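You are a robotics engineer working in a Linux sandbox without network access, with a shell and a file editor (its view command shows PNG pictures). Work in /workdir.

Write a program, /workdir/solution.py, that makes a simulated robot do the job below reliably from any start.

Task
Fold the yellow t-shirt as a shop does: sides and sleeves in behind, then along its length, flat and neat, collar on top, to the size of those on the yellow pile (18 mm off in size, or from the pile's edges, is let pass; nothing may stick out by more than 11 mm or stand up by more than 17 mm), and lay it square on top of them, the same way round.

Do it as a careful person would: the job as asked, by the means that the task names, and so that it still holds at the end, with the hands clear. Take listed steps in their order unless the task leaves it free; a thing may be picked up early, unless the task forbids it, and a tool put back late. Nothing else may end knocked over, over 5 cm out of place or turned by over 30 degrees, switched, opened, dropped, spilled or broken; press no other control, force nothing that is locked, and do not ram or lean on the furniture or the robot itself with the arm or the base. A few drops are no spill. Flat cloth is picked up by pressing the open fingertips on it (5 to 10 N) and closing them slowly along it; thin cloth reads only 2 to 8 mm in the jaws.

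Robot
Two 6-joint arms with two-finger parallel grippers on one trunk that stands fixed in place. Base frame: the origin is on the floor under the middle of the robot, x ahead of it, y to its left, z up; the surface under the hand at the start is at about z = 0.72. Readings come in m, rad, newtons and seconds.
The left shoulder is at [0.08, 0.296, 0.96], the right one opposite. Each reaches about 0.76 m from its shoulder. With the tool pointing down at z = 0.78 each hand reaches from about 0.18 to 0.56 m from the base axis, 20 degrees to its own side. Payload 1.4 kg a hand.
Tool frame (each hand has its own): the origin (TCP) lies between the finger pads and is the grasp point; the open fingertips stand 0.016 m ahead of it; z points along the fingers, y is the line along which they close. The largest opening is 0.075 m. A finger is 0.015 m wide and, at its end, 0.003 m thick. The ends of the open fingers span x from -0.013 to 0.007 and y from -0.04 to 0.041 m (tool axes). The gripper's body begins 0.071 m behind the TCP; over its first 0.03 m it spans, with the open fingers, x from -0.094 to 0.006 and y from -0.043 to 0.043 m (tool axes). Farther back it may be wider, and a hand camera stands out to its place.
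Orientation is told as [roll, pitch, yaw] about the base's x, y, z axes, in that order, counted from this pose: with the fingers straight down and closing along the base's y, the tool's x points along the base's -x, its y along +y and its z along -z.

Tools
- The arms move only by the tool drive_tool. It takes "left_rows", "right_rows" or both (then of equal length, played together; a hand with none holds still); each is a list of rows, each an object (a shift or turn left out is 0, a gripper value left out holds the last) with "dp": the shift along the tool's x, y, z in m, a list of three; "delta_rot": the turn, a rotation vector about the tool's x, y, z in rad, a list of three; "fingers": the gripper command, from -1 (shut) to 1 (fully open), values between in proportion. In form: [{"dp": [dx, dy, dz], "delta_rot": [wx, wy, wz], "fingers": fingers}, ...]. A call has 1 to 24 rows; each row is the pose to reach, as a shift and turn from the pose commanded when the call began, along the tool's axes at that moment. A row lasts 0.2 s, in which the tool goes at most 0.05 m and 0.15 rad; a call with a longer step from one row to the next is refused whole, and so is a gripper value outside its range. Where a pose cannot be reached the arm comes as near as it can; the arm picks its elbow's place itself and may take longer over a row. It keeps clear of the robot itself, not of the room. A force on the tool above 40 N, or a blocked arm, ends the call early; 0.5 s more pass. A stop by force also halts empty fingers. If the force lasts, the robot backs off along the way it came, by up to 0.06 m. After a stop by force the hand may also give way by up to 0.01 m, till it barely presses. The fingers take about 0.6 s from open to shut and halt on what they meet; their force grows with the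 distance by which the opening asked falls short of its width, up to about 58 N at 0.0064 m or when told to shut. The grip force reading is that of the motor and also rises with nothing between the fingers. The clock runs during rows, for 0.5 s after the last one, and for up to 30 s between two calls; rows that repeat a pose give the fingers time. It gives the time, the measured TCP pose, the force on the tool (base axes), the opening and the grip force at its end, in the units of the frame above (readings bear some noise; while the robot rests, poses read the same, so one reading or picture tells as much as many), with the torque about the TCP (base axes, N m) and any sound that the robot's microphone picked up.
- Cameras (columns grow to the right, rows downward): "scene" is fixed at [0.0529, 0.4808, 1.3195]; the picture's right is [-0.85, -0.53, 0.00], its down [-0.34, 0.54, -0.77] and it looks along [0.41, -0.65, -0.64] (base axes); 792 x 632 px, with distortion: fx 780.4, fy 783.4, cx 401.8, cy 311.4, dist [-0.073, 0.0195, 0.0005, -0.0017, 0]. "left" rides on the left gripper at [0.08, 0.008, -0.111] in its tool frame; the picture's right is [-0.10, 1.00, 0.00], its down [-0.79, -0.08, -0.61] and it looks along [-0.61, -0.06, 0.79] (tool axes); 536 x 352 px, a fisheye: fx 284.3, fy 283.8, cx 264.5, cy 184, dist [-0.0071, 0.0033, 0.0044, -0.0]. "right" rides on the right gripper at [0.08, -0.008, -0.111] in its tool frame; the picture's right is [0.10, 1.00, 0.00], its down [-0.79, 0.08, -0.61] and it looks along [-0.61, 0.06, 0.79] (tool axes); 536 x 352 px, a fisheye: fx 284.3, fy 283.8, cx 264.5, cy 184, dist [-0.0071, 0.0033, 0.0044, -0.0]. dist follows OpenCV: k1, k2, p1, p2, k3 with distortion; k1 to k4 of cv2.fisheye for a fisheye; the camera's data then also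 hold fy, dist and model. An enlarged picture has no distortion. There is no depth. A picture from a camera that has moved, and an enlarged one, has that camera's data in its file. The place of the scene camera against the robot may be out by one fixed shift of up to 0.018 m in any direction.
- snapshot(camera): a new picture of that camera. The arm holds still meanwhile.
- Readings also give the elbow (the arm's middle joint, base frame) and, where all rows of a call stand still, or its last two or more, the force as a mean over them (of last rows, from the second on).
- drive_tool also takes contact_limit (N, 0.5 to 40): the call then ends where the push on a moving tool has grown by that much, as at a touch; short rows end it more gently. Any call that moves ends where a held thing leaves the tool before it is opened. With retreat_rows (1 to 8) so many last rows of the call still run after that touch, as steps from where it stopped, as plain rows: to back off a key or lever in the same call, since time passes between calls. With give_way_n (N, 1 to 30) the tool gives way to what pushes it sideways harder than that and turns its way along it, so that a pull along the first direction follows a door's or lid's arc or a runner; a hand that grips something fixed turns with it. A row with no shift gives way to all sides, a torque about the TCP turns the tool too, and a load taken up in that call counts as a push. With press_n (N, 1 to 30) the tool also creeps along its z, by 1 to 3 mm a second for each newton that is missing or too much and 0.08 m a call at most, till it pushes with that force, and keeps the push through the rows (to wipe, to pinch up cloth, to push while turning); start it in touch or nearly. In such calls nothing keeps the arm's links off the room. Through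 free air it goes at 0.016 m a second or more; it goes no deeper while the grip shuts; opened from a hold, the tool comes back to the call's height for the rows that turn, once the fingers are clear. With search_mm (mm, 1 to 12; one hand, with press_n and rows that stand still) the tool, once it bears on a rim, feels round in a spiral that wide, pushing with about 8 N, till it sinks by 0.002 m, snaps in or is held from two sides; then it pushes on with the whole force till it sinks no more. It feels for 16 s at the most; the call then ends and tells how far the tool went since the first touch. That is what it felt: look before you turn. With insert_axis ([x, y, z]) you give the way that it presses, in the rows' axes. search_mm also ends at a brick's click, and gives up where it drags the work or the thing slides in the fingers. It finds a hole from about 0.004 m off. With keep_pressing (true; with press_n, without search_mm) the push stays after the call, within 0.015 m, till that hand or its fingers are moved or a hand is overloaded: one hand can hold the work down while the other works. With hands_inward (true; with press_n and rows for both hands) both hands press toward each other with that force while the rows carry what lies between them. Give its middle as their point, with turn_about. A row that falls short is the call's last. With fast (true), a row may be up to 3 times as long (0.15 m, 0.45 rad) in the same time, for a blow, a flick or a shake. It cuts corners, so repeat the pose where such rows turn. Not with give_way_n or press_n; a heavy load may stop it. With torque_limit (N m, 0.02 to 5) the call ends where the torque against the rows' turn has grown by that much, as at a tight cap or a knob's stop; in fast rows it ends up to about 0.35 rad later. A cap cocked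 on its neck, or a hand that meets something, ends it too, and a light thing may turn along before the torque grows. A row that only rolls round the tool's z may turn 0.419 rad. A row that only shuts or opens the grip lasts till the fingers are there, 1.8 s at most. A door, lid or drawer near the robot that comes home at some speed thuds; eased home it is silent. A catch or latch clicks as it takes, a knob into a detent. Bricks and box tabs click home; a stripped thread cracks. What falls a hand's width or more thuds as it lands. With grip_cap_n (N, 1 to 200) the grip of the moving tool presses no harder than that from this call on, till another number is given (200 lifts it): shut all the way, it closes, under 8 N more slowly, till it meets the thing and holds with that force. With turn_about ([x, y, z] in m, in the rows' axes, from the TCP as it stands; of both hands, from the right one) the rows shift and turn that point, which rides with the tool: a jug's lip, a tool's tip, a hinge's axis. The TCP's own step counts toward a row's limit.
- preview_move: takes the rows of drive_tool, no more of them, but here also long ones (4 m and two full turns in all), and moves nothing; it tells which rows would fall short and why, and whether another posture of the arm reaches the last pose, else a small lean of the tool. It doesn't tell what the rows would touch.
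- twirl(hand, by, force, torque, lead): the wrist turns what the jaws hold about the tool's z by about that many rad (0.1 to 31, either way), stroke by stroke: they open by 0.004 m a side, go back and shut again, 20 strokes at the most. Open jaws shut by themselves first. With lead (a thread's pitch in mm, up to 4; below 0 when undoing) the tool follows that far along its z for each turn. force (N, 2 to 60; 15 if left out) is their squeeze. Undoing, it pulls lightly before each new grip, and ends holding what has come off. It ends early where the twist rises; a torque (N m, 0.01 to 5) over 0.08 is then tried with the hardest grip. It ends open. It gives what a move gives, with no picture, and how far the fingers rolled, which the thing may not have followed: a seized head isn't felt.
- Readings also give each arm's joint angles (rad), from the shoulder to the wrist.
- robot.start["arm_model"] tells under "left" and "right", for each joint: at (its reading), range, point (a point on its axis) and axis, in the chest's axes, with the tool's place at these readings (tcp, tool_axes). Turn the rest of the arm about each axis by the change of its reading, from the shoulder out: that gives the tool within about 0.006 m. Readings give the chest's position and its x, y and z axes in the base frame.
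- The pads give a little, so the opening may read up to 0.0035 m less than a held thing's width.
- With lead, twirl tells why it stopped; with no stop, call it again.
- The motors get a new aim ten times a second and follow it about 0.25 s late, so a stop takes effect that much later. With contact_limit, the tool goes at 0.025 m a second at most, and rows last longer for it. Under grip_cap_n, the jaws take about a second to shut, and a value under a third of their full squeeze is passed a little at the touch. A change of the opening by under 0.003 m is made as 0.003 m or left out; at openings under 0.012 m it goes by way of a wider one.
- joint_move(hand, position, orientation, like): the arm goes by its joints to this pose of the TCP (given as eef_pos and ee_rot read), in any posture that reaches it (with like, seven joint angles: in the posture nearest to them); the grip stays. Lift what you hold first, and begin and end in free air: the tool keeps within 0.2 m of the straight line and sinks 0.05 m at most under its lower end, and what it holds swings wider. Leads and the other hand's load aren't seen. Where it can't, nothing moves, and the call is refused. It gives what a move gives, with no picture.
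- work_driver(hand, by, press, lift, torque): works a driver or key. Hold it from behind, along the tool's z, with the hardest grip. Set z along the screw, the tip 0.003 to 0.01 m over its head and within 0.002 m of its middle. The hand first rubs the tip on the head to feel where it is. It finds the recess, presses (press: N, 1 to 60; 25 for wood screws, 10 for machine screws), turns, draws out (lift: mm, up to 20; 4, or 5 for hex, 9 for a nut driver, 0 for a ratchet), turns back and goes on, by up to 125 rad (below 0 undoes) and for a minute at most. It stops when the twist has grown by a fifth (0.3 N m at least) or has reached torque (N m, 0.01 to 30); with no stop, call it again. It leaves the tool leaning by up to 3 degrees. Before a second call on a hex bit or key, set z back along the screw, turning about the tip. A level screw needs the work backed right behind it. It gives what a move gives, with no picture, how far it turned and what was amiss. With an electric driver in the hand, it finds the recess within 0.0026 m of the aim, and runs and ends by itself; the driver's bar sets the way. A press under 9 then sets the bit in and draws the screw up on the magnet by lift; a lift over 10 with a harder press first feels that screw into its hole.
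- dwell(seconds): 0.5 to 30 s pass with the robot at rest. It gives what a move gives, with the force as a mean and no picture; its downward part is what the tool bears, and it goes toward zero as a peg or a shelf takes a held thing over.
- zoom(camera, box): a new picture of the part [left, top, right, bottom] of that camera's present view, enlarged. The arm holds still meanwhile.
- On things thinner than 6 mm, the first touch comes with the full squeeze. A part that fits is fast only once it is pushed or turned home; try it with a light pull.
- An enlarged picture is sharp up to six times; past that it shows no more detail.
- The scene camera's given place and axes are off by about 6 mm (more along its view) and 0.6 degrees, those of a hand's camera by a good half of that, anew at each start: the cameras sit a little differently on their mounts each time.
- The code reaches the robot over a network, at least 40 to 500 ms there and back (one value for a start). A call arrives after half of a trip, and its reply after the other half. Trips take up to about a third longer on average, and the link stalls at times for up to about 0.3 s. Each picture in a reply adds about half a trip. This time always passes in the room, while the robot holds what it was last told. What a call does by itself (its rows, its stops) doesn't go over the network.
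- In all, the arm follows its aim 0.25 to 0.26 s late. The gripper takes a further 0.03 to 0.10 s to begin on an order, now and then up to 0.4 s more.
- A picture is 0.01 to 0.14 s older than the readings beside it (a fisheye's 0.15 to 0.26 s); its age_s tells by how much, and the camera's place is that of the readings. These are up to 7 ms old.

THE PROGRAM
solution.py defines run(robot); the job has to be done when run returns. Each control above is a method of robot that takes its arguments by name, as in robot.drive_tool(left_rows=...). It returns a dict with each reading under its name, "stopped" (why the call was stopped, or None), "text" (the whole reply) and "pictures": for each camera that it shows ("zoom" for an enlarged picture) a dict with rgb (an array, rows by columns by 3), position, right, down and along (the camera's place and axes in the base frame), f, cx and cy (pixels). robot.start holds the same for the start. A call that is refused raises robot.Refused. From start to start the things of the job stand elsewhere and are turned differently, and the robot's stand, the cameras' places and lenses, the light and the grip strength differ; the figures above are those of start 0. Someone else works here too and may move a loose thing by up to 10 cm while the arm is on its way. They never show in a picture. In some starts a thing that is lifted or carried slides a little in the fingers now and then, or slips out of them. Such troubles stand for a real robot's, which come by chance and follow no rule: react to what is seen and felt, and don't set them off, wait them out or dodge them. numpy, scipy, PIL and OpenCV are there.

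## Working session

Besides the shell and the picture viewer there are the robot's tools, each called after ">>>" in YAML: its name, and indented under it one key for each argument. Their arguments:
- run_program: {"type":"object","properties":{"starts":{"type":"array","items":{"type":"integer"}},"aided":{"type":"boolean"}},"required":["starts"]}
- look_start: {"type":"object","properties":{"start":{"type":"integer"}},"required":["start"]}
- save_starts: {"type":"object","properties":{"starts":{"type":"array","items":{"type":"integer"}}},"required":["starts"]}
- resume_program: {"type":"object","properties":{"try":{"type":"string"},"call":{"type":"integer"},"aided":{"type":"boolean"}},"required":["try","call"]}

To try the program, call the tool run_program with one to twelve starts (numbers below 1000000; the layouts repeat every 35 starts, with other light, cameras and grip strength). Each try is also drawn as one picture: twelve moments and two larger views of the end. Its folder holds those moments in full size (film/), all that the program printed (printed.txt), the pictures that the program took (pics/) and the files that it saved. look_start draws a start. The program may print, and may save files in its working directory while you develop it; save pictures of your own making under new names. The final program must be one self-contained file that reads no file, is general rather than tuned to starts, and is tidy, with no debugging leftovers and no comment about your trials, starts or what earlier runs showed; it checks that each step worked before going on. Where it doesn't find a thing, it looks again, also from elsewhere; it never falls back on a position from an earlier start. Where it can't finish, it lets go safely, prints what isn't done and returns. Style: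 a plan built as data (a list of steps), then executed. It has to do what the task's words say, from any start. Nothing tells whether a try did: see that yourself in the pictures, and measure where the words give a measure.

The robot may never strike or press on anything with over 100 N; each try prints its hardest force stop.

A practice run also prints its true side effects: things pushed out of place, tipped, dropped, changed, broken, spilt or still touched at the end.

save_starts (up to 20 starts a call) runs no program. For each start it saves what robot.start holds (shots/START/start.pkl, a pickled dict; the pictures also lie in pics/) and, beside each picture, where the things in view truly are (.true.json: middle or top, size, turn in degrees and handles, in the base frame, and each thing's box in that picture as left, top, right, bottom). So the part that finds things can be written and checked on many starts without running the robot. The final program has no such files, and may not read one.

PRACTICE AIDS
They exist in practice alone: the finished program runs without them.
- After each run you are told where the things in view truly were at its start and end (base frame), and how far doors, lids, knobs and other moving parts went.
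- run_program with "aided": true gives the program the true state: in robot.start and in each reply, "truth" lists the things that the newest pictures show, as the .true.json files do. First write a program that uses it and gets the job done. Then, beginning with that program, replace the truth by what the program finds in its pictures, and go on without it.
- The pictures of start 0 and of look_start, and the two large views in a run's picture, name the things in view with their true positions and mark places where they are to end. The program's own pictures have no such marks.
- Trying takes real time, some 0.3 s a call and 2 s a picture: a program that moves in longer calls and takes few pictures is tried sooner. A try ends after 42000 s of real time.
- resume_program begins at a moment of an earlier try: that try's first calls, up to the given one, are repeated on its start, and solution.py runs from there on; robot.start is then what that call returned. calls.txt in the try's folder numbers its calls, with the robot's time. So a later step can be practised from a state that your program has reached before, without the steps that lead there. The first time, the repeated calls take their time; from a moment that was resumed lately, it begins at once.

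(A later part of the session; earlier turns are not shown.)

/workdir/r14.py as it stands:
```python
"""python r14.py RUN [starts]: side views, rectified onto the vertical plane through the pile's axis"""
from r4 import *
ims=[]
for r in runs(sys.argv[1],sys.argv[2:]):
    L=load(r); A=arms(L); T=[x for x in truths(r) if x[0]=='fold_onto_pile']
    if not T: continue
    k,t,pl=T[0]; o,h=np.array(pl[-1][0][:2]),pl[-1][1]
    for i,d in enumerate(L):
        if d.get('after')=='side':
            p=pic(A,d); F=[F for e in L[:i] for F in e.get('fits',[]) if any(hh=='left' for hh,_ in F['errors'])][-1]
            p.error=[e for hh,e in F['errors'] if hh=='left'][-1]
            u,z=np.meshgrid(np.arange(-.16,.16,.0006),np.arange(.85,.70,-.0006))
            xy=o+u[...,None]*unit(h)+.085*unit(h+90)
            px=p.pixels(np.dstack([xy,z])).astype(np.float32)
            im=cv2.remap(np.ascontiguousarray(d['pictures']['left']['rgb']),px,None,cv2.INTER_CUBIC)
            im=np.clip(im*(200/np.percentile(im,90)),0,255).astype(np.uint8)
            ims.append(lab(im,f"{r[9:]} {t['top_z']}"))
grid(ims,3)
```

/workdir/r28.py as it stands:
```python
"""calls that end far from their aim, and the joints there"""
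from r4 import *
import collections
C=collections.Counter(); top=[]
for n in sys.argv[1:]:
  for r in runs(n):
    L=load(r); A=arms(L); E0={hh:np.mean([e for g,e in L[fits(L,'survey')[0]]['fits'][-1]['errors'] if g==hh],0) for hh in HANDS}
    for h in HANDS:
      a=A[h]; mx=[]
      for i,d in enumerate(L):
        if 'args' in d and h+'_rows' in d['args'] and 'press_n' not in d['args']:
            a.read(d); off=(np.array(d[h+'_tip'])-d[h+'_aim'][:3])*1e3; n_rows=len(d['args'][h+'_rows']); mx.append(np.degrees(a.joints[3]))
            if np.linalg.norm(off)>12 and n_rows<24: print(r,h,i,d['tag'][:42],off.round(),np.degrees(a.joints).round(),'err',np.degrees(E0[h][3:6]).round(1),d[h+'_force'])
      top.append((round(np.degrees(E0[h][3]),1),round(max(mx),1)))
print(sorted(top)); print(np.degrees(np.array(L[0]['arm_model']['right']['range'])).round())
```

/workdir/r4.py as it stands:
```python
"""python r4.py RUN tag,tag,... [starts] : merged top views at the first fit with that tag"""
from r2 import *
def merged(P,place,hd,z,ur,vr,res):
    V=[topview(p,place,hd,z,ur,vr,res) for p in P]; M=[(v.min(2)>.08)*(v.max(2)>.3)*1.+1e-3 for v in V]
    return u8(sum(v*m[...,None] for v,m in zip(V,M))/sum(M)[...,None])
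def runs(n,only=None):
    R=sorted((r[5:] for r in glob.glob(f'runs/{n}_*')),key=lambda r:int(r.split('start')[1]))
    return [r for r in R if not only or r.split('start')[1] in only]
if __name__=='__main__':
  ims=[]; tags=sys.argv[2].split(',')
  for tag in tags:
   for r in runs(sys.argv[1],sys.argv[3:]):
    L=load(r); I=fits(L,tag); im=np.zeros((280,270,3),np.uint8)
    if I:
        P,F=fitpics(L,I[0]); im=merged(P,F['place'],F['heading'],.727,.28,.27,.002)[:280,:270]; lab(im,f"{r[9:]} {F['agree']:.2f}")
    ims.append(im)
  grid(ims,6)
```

View /workdir/v/m.jpg

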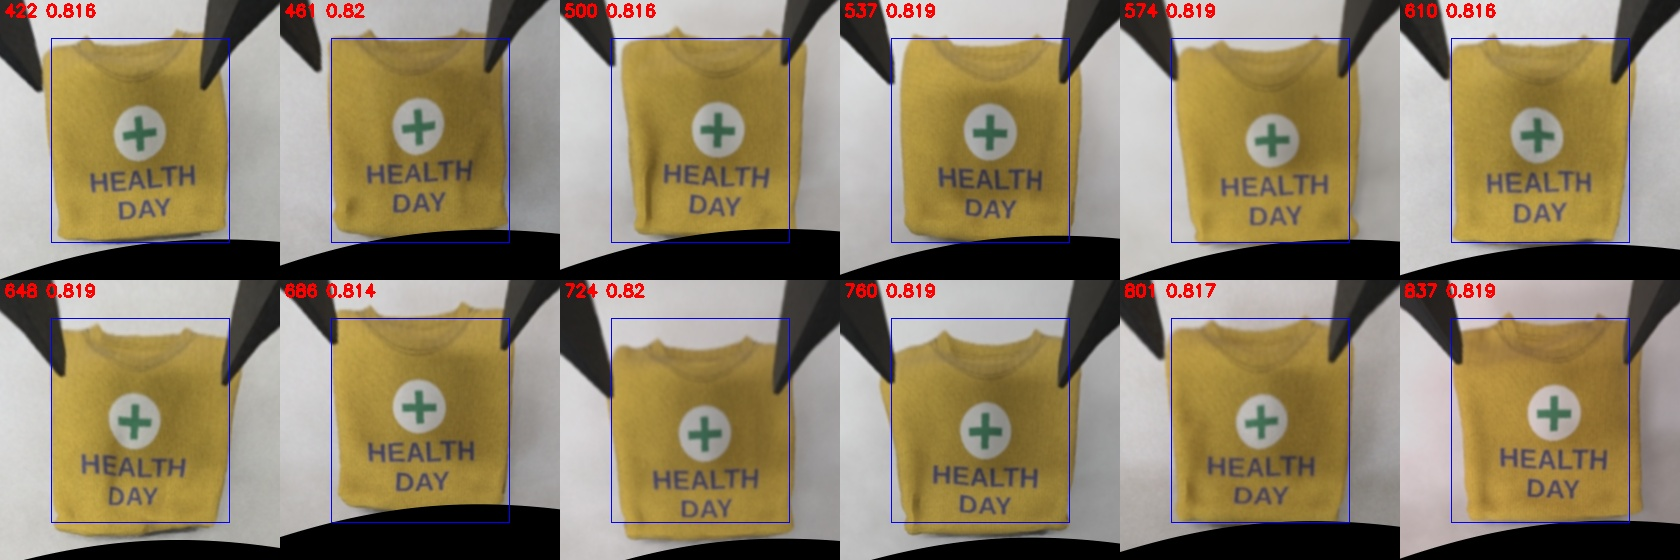

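```bash
cd /workdir; python r4.py 034 sides_are_in,strip_is_ahead; cp v/m.jpg v/a.jpg; python r14.py 034; cp v/m.jpg v/b.jpg; python r13.py 034; python r20.py 034 | head -15; python r28.py 034 | grep -v "^\[\|^ \[" | cut -c1-170
```

```text
422 home [0.421, -0.411] -7.0
    fit ON_PILE [1. 2.] 5.6 true [ 394. -213.] 1.0 stack [[8.0, -3.0], [-5.0, -3.0]]
     93 /move/follow tip in pile [-10. 149.  14.] aim yaw 10 F [-0.1, 0.1, 1.0] h 1.0
     94 _pile/follow tip in pile [ 8. 85. 10.] aim yaw 7 F [-0.2, 1.8, -0.3] h 1.0
    fit ON_PILE [ 1. -4.] 5.4 true [ 400. -239.] 3.0 stack [[6.0, -2.0], [-7.0, -5.0]]
     99 /move/follow tip in pile [-10. 144.  15.] aim yaw 10 F [-1.1, -0.4, 1.0] h 3.0
     100 _pile/follow tip in pile [ 35. -62.  10.] aim yaw -7 F [0.8, 1.6, -0.9] h 3.0
    fit ON_PILE [1. 2.] 5.5 true [ 410. -412.] -9.0 stack [[5.0, -2.0], [-5.0, 5.0]]
461 home [0.475, -0.371] 4.0
    fit ON_PILE [ 6. -2.] 3.0 true [ 437. -213.] 5.0 stack [[7.0, -4.0], [-7.0, -6.0]]
     93 /move/follow tip in pile [ -5. 146.  15.] aim yaw 8 F [-1.4, -0.7, 0.7] h 5.0
     94 _pile/follow tip in pile [ 25. -57.  10.] aim yaw -1 F [0.7, 2.1, 0.4] h 5.0
    fit ON_PILE [ 8. -6.] 2.4 true [ 461. -373.] 1.0 stack [[8.0, -3.0], [-5.0, -4.0]]
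500 home [0.419, -0.479] -3.0
    fit ON_PILE [  5. -17.] 2.3 true [ 381. -211.] -3.0 stack [[7.0, -3.0], [-3.0, -1.0]]
     93 /move/follow tip in pile [-19. 129.  13.] aim yaw 7 F [-1.5, -0.3, 0.6] h -3.0
     94 _pile/follow tip in pile [ -3. -46.  12.] aim yaw 14 F [-0.2, 1.6, 0.8] h -3.0
    fit ON_PILE [  1. -26.] 2.3 true [ 401. -350.] 5.0 stack [[6.0, -4.0], [-8.0, -6.0]]
     99 /move/follow tip in pile [ -8. 123.  14.] aim yaw 7 F [0.2, 0.3, 1.1] h 5.0
     100 _pile/follow tip in pile [ 11. -21.  13.] aim yaw 2 F [0.2, 3.2, 1.6] h 5.0
    fit ON_PILE [  1. -20.] 2.4 true [ 422. -466.] 1.0 stack [[7.0, -2.0], [-6.0, -3.0]]
537 home [0.447, -0.463] 8.0
    fit ON_PILE [  1. -14.] -0.4 true [ 388. -208.] -1.0 stack [[9.0, -3.0], [-3.0, -2.0]]
     93 /move/follow tip in pile [-24. 132.  14.] aim yaw 4 F [-0.7, -0.6, 1.8] h -1.0
     94 _pile/follow tip in pile [-22. -15.  11.] aim yaw 15 F [0.1, 3.2, 0.5] h -1.0
    fit ON_PILE [ -4. -25.] -0.1 true [ 406. -309.] 9.0 stack [[5.0, -5.0], [-7.0, -8.0]]
     99 /move/follow tip in pile [-15. 123.  13.] aim yaw 4 F [-0.3, 0.0, 1.5] h 9.0
     100 _pile/follow tip in pile [ -1. -67.  14.] aim yaw 4 F [-1.7, 3.2, 6.0] h 9.0
    fit ON_PILE [ -5. -21.] 0.0 true [ 441. -459.] 8.0 stack [[5.0, -5.0], [-7.0, -8.0]]
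574 home [0.339, -0.339] -3.0
    fit ON_PILE [-4. -7.] 3.5 true [ 369. -212.] -13.0 stack [[6.0, -6.0], [-4.0, 4.0]]
     93 /move/follow tip in pile [-10. 142.  14.] aim yaw 8 F [-0.9, -1.1, 1.3] h -13.0
     94 _pile/follow tip in pile [17. 31.  9.] aim yaw 0 F [-2.9, -0.6, 1.7] h -13.0
    fit ON_PILE [ -5. -12.] 3.4 true [ 358. -285.] -17.0 stack [[7.0, -7.0], [-4.0, 1.0]]
     99 /move/follow tip in pile [-56. 130.  13.] aim yaw 8 F [0.7, -0.4, 2.0] h -17.0
     100 _pile/follow tip in pile [-55.  41.  12.] aim yaw 17 F [1.5, 2.8, -2.0] h -17.0
    fit ON_PILE [-6. -9.] 4.2 true [ 353. -334.] -5.0 stack [[6.0, -2.0], [-3.0, 1.0]]
610 home [0.336, -0.497] -4.0
    fit ON_PILE [-1.  4.] -0.6 true [ 379. -217.] -9.0 stack [[7.0, -3.0], [-4.0, 3.0]]
     93 /move/follow tip in pile [  3. 151.  12.] aim yaw 4 F [1.2, 1.7, 1.1] h -9.0
     94 _pile/follow tip in pile [ 27. -25.  11.] aim yaw -10 F [-1.5, 0.1, 0.5] h -9.0
    fit ON_PILE [ 0. -6.] -1.2 true [ 357. -340.] -21.0 stack [[7.0, -7.0], [-3.0, -2.0]]
     99 /move/follow tip in pile [-24. 141.  14.] aim yaw 3 F [-0.9, -0.4, 0.3] h -21.0
     100 _pile/follow tip in pile [-16. -57.  14.] aim yaw 18 F [3.4, 4.4, 6.4] h -21.0
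    fit ON_PILE [-13.   0.] -0.3 true [ 337. -493.] -6.0 stack [[5.0, -0.0], [-4.0, 4.0]]
648 home [0.329, -0.406] -6.0
    fit ON_PILE [-12.   4.] -3.5 true [ 389. -215.] -10.0 stack [[6.0, -3.0], [-4.0, 6.0]]
     105 /move/follow tip in pile [ 11. 146.  14.] aim yaw 1 F [1.4, 1.0, 0.8] h -10.0
     106 _pile/follow tip in pile [36. 11. 12.] aim yaw -17 F [2.7, 4.0, 0.9] h -10.0
    fit ON_PILE [ -5. -12.] -1.8 true [ 362. -282.] -28.0 stack [[7.0, -7.0], [-1.0, -5.0]]
     111 /move/follow tip in pile [-18. 136.  14.] aim yaw 3 F [-0.5, -0.2, 1.5] h -28.0
     112 _pile/follow tip in pile [-19.  23.  12.] aim yaw 6 F [3.3, 2.9, 5.0] h -28.0
    fit ON_PILE [-11. -13.] -2.8 true [ 336. -348.] -24.0 stack [[7.0, -7.0], [-2.0, -3.0]]
     117 /move/follow tip in pile [-54. 133.  14.] aim yaw 2 F [-0.8, 0.3, 1.2] h -24.0
     118 _pile/follow tip in pile [-67.  21.  14.] aim yaw 17 F [1.9, 5.6, 8.6] h -24.0
    fit ON_PILE [-16.  -6.] -3.6 true [ 328. -411.] -9.0 stack [[6.0, -3.0], [-4.0, 4.0]]
686 home [0.439, -0.373] 2.0
    fit ON_PILE [10. -8.] 2.0 true [ 402. -200.] 2.0 stack [[7.0, -3.0], [-6.0, -5.0]]
     93 /move/follow tip in pile [ -6. 138.  13.] aim yaw 6 F [-0.2, -0.2, 1.4] h 2.0
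     94 _pile/follow tip in pile [ 19. -78.  12.] aim yaw 6 F [2.0, 2.7, 1.4] h 2.0
    fit ON_PILE [  5. -14.] 1.3 true [ 430. -375.] 4.0 stack [[6.0, -2.0], [-7.0, -6.0]]
724 home [0.361, -0.351] -15.0
    fit ON_PILE [-26.   2.] 4.2 true [ 392. -223.] -11.0 stack [[6.0, -4.0], [-4.0, 5.0]]
     93 /move/follow tip in pile [-25. 151.  15.] aim yaw 9 F [-3.5, -3.7, 0.9] h -11.0
     94 _pile/follow tip in pile [ 7. 36. 13.] aim yaw -3 F [-0.2, 2.4, 2.7] h -11.0
    fit ON_PILE [-24.  -8.] 4.2 true [ 387. -293.] -19.0 stack [[8.0, -7.0], [-3.0, 1.0]]
     99 /move/follow tip in pile [-43. 139.  14.] aim yaw 9 F [-1.5, -0.1, 1.3] h -19.0
     100 _pile/follow tip in pile [-33.  40.  13.] aim yaw 9 F [-0.4, 4.0, 3.1] h -19.0
    fit ON_PILE [-23.  -4.] 4.8 true [ 383. -356.] -16.0 stack [[7.0, -6.0], [-4.0, 4.0]]
760 home [0.371, -0.394] 6.0
    fit ON_PILE [-24.  -1.] 5.2 true [ 389. -211.] -8.0 stack [[6.0, -3.0], [-5.0, 3.0]]
     93 /move/follow tip in pile [-26. 147.  16.] aim yaw 10 F [-0.4, -0.1, 1.2] h -8.0
     94 _pile/follow tip in pile [13.  1. 12.] aim yaw -6 F [-2.0, 1.4, 3.4] h -8.0
    fit ON_PILE [-28.  -7.] 4.7 true [ 390. -311.] -17.0 stack [[6.0, -6.0], [-5.0, 2.0]]
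     99 /move/follow tip in pile [-52. 137.  14.] aim yaw 9 F [-0.4, -0.3, 1.0] h -17.0
     100 _pile/follow tip in pile [-36.  45.  13.] aim yaw 9 F [0.3, 1.9, 1.6] h -17.0
    fit ON_PILE [-31.  -2.] 3.9 true [ 396. -366.] -10.0 stack [[5.0, -2.0], [-4.0, 6.0]]
     105 /move/follow tip in pile [-76. 141.  12.] aim yaw 8 F [0.5, 0.7, 0.6] h -10.0
     106 _pile/follow tip in pile [-69.  52.  15.] aim yaw 15 F [1.7, 2.7, 1.2] h -10.0
    fit ON_PILE [-36. -13.] 3.9 true [ 414. -391.] 2.0 stack [[6.0, -2.0], [-7.0, -4.0]]
801 home [0.373, -0.313] -6.0
    fit ON_PILE [-5. -1.] 1.7 true [ 375. -208.] -2.0 stack [[8.0, -3.0], [-3.0, -2.0]]
     93 /move/follow tip in pile [-14. 146.  13.] aim yaw 6 F [-1.3, -2.5, 1.3] h -2.0
     94 _pile/follow tip in pile [ 8.  6. 11.] aim yaw 1 F [2.1, 2.9, -1.8] h -2.0
    fit ON_PILE [-10.  -4.] 1.9 true [ 382. -313.] -4.0 stack [[6.0, -3.0], [-3.0, -0.0]]
837 home [0.325, -0.371] -8.0
    fit ON_PILE [-2. -9.] 5.4 true [ 377. -209.] -16.0 stack [[6.0, -8.0], [-5.0, 2.0]]
     93 /move/follow tip in pile [ 10. 143.  14.] aim yaw 10 F [-1.3, -0.5, 1.6] h -16.0
     94 _pile/follow tip in pile [53. 20. 12.] aim yaw -9 F [2.6, 4.7, 3.0] h -16.0
    fit ON_PILE [  0. -19.] 4.5 true [ 364. -280.] -31.0 stack [[6.0, -4.0], [-1.0, -5.0]]
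     99 /move/follow tip in pile [-23. 127.  14.] aim yaw 9 F [-0.7, -0.3, 1.0] h -31.0
     100 _pile/follow tip in pile [-9. 44. 13.] aim yaw 9 F [1.9, 3.7, 1.9] h -31.0
    fit ON_PILE [  1. -21.] 4.6 true [ 351. -331.] -28.0 stack [[6.0, -6.0], [-1.0, -6.0]]
     105 /move/follow tip in pile [-62. 120.  12.] aim yaw 9 F [0.4, 0.1, 0.4] h -28.0
     106 _pile/follow tip in pile [-63.  41.  14.] aim yaw 20 F [2.2, 4.1, 5.9] h -28.0
    fit ON_PILE [ -4. -14.] 5.0 true [ 350. -381.] -14.0 stack [[7.0, -6.0], [-5.0, 4.0]]
034  422   100   108   105    91   101   102   201   212   206    47   -34    45   -47    -4    -3    -1     0
034  461   100   108    89   109   119    99   202   210   204    70   -32    35   -57    14    13    -3    -1
034  500   100   108    91   100   113    93   197   205   207    64   -22    46   -66    -2    -1     8    10
034  537   100   108    89   102   106    97   200   212   203    58   -25    46   -58    -5    -5     9    10
034  574   100   108    92   103   111   100   197   205   202    56   -21    61   -68    -1    -1     1     3
034  610   100   108    91   102   106   104   198   206   202    53   -25    45   -62     4     4    -2    -1
034  648   100   108    91   109   120    98   202   212   208    64   -40    30   -57    10    10   -12   -14
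034  686   100   108    90   103   108    95   204   204   201    53   -27    45   -63     9    10    10    12
034  724   100   108    96   104   112    92   202   212   201    64   -25    41   -57   -16   -14    -7    -9
034  760   100   108    93    58   104   104   197   207   210    53   -39    39   -61    -2    -1    -8    -8
034  801   100   108    92    94   108    99   196   203   208    54   -25    37   -67     7     6    -0     2
034  837   100   108    91   103   114    92   204   210   204    60   -23    36   -58     2     2    -3    -2
          pinS  pinH   shL   shR  hemL  hemR    Ws    Wm    Wh  ownL  ownR  tipR  tipL   zL1   zL2   zR1   zR2
[100. 108.  92.  98. 110.  98. 200. 208. 205.  58. -28.  42. -60.   1.   2.  -1.   0.]
[ 0.   0.   4.3 13.1  5.5  4.2  2.9  3.3  2.9  6.4  6.2  7.5  5.5  7.8  7.2  6.5  7.6]
034_start422 right 74 fold_onto_pile/carry/carry/follow [ -5.  -4. -13.] [ 42.  45.  83.  29.  73. -45.] err [-0.1 -0.2  1.6] [-3.1, -1.9, 0.6]
034_start461 right 57 fetch_pile/slide/move/follow [  2.   8. -11.] [14. 37. 84. 58. 91.  7.] err [-0.4 -2.7 -0.2] [0.6, 0.6, -0.7]
034_start461 right 74 fold_onto_pile/carry/carry/follow [ -4.  -5. -11.] [ 41.  43.  88.  29.  73. -45.] err [-0.4 -2.7 -0.2] [2.9, 2.6, -0.7]
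034_start461 right 80 fold_onto_pile/carry/carry/follow [13. -1.  3.] [ -11.    3.  151.   12.   59. -109.] err [-0.4 -2.7 -0.2] [2.2, 0.6, 1.0]
034_start500 right 17 turn_shirt/turn/slide/move/follow [ 9.  2. -8.] [14. 57. 61. 62. 89.  2.] err [-2.1  0.9 -0.7] [6.5, 1.4, -1.6]
034_start500 right 74 fold_onto_pile/carry/carry/follow [ -5.  -5. -11.] [ 41.  46.  81.  33.  72. -43.] err [-2.1  0.9 -0.7] [2.1, 1.0, -1.4]
034_start537 right 17 turn_shirt/turn/slide/move/follow [ 9.  1. -8.] [11. 55. 65. 60. 89.  0.] err [-2.   1.  -2.1] [-0.5, -0.1, -1.9]
034_start537 right 74 fold_onto_pile/carry/carry/follow [ -5.  -5. -13.] [ 40.  46.  81.  34.  70. -45.] err [-2.   1.  -2.1] [0.5, -0.7, -2.0]
034_start574 right 17 turn_shirt/turn/slide/move/follow [10.  2. -8.] [25. 65. 46. 66. 89. 11.] err [ 0.  1. -0.] [3.4, 1.8, -0.4]
034_start574 right 57 fetch_pile/slide/move/follow [ 9.  6. -7.] [ 14.  24. 103.  51.  89.  27.] err [ 0.  1. -0.] [-1.7, -1.8, 0.3]
034_start574 right 74 fold_onto_pile/carry/carry/follow [ -5.  -4. -12.] [ 41.  47.  81.  32.  70. -45.] err [ 0.  1. -0.] [2.8, 2.0, -2.6]
034_start610 right 57 fetch_pile/slide/move/follow [ 9.  5. -6.] [ 14.  24. 104.  49.  89.  24.] err [ 1.7  0.4 -1.1] [0.9, 0.3, -1.5]
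034_start610 right 74 fold_onto_pile/carry/carry/follow [ -5.  -5. -11.] [ 41.  45.  83.  28.  72. -41.] err [ 1.7  0.4 -1.1] [2.7, 2.5, -1.2]
034_start648 left 56 turn_strip/turn/slide/move/follow [-13.   8. -12.] [ 14.  62.  51.  59.  78. -30.] err [-2.4  2.4 -2.7] [-1.0, -0.4, -1.2]
034_start648 right 17 turn_shirt/turn/slide/move/follow [11.  1. -5.] [21. 59. 55. 58. 89.  5.] err [4.4 1.  1.4] [-0.2, -1.1, -1.0]
034_start648 right 86 fold_onto_pile/carry/carry/follow [ -4.  -5. -13.] [ 45.  42.  89.  21.  72. -41.] err [4.4 1.  1.4] [-0.1, -0.1, -1.6]
034_start686 right 17 turn_shirt/turn/slide/move/follow [10.  2. -9.] [26. 66. 45. 70. 91. 13.] err [-2.4  0.2 -0.6] [2.2, 0.3, -1.1]
034_start686 right 74 fold_onto_pile/carry/carry/follow [ -4.  -3. -11.] [ 41.  47.  82.  33.  70. -46.] err [-2.4  0.2 -0.6] [3.2, 3.0, -0.5]
034_start686 right 80 fold_onto_pile/carry/carry/follow [11. -0.  6.] [ -10.   -6.  160.   11.   57. -105.] err [-2.4  0.2 -0.6] [2.8, -1.2, -0.5]
034_start724 right 74 fold_onto_pile/carry/carry/follow [ -3.  -5. -12.] [ 40.  45.  81.  29.  72. -44.] err [ 2.3 -1.  -2. ] [-1.0, -0.2, -0.2]
034_start760 right 57 fetch_pile/slide/move/follow [ 8.  6. -7.] [ 15.  23. 105.  46.  90.  23.] err [ 2.4 -0.5  1.3] [0.3, 0.3, -2.2]
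034_start760 right 74 fold_onto_pile/carry/carry/follow [ -5.  -4. -13.] [ 42.  45.  82.  28.  73. -45.] err [ 2.4 -0.5  1.3] [1.8, 1.6, -0.2]
034_start801 right 17 turn_shirt/turn/slide/move/follow [ 9.  2. -8.] [27. 65. 45. 64. 91. 15.] err [-0.3 -0.3 -0.8] [4.8, 2.8, -0.4]
034_start801 right 74 fold_onto_pile/carry/carry/follow [ -6.  -3. -13.] [ 42.  48.  78.  33.  72. -43.] err [-0.3 -0.3 -0.8] [3.0, 2.3, -1.9]
034_start837 right 57 fetch_pile/slide/move/follow [11.  6. -7.] [ 14.  24. 104.  49.  89.  28.] err [0.6 1.  1.7] [0.0, -0.4, -2.0]
034_start837 right 74 fold_onto_pile/carry/carry/follow [ -3.  -5. -11.] [ 41.  45.  82.  30.  71. -46.] err [0.6 1.  1.7] [0.4, 0.7, -1.9]
```

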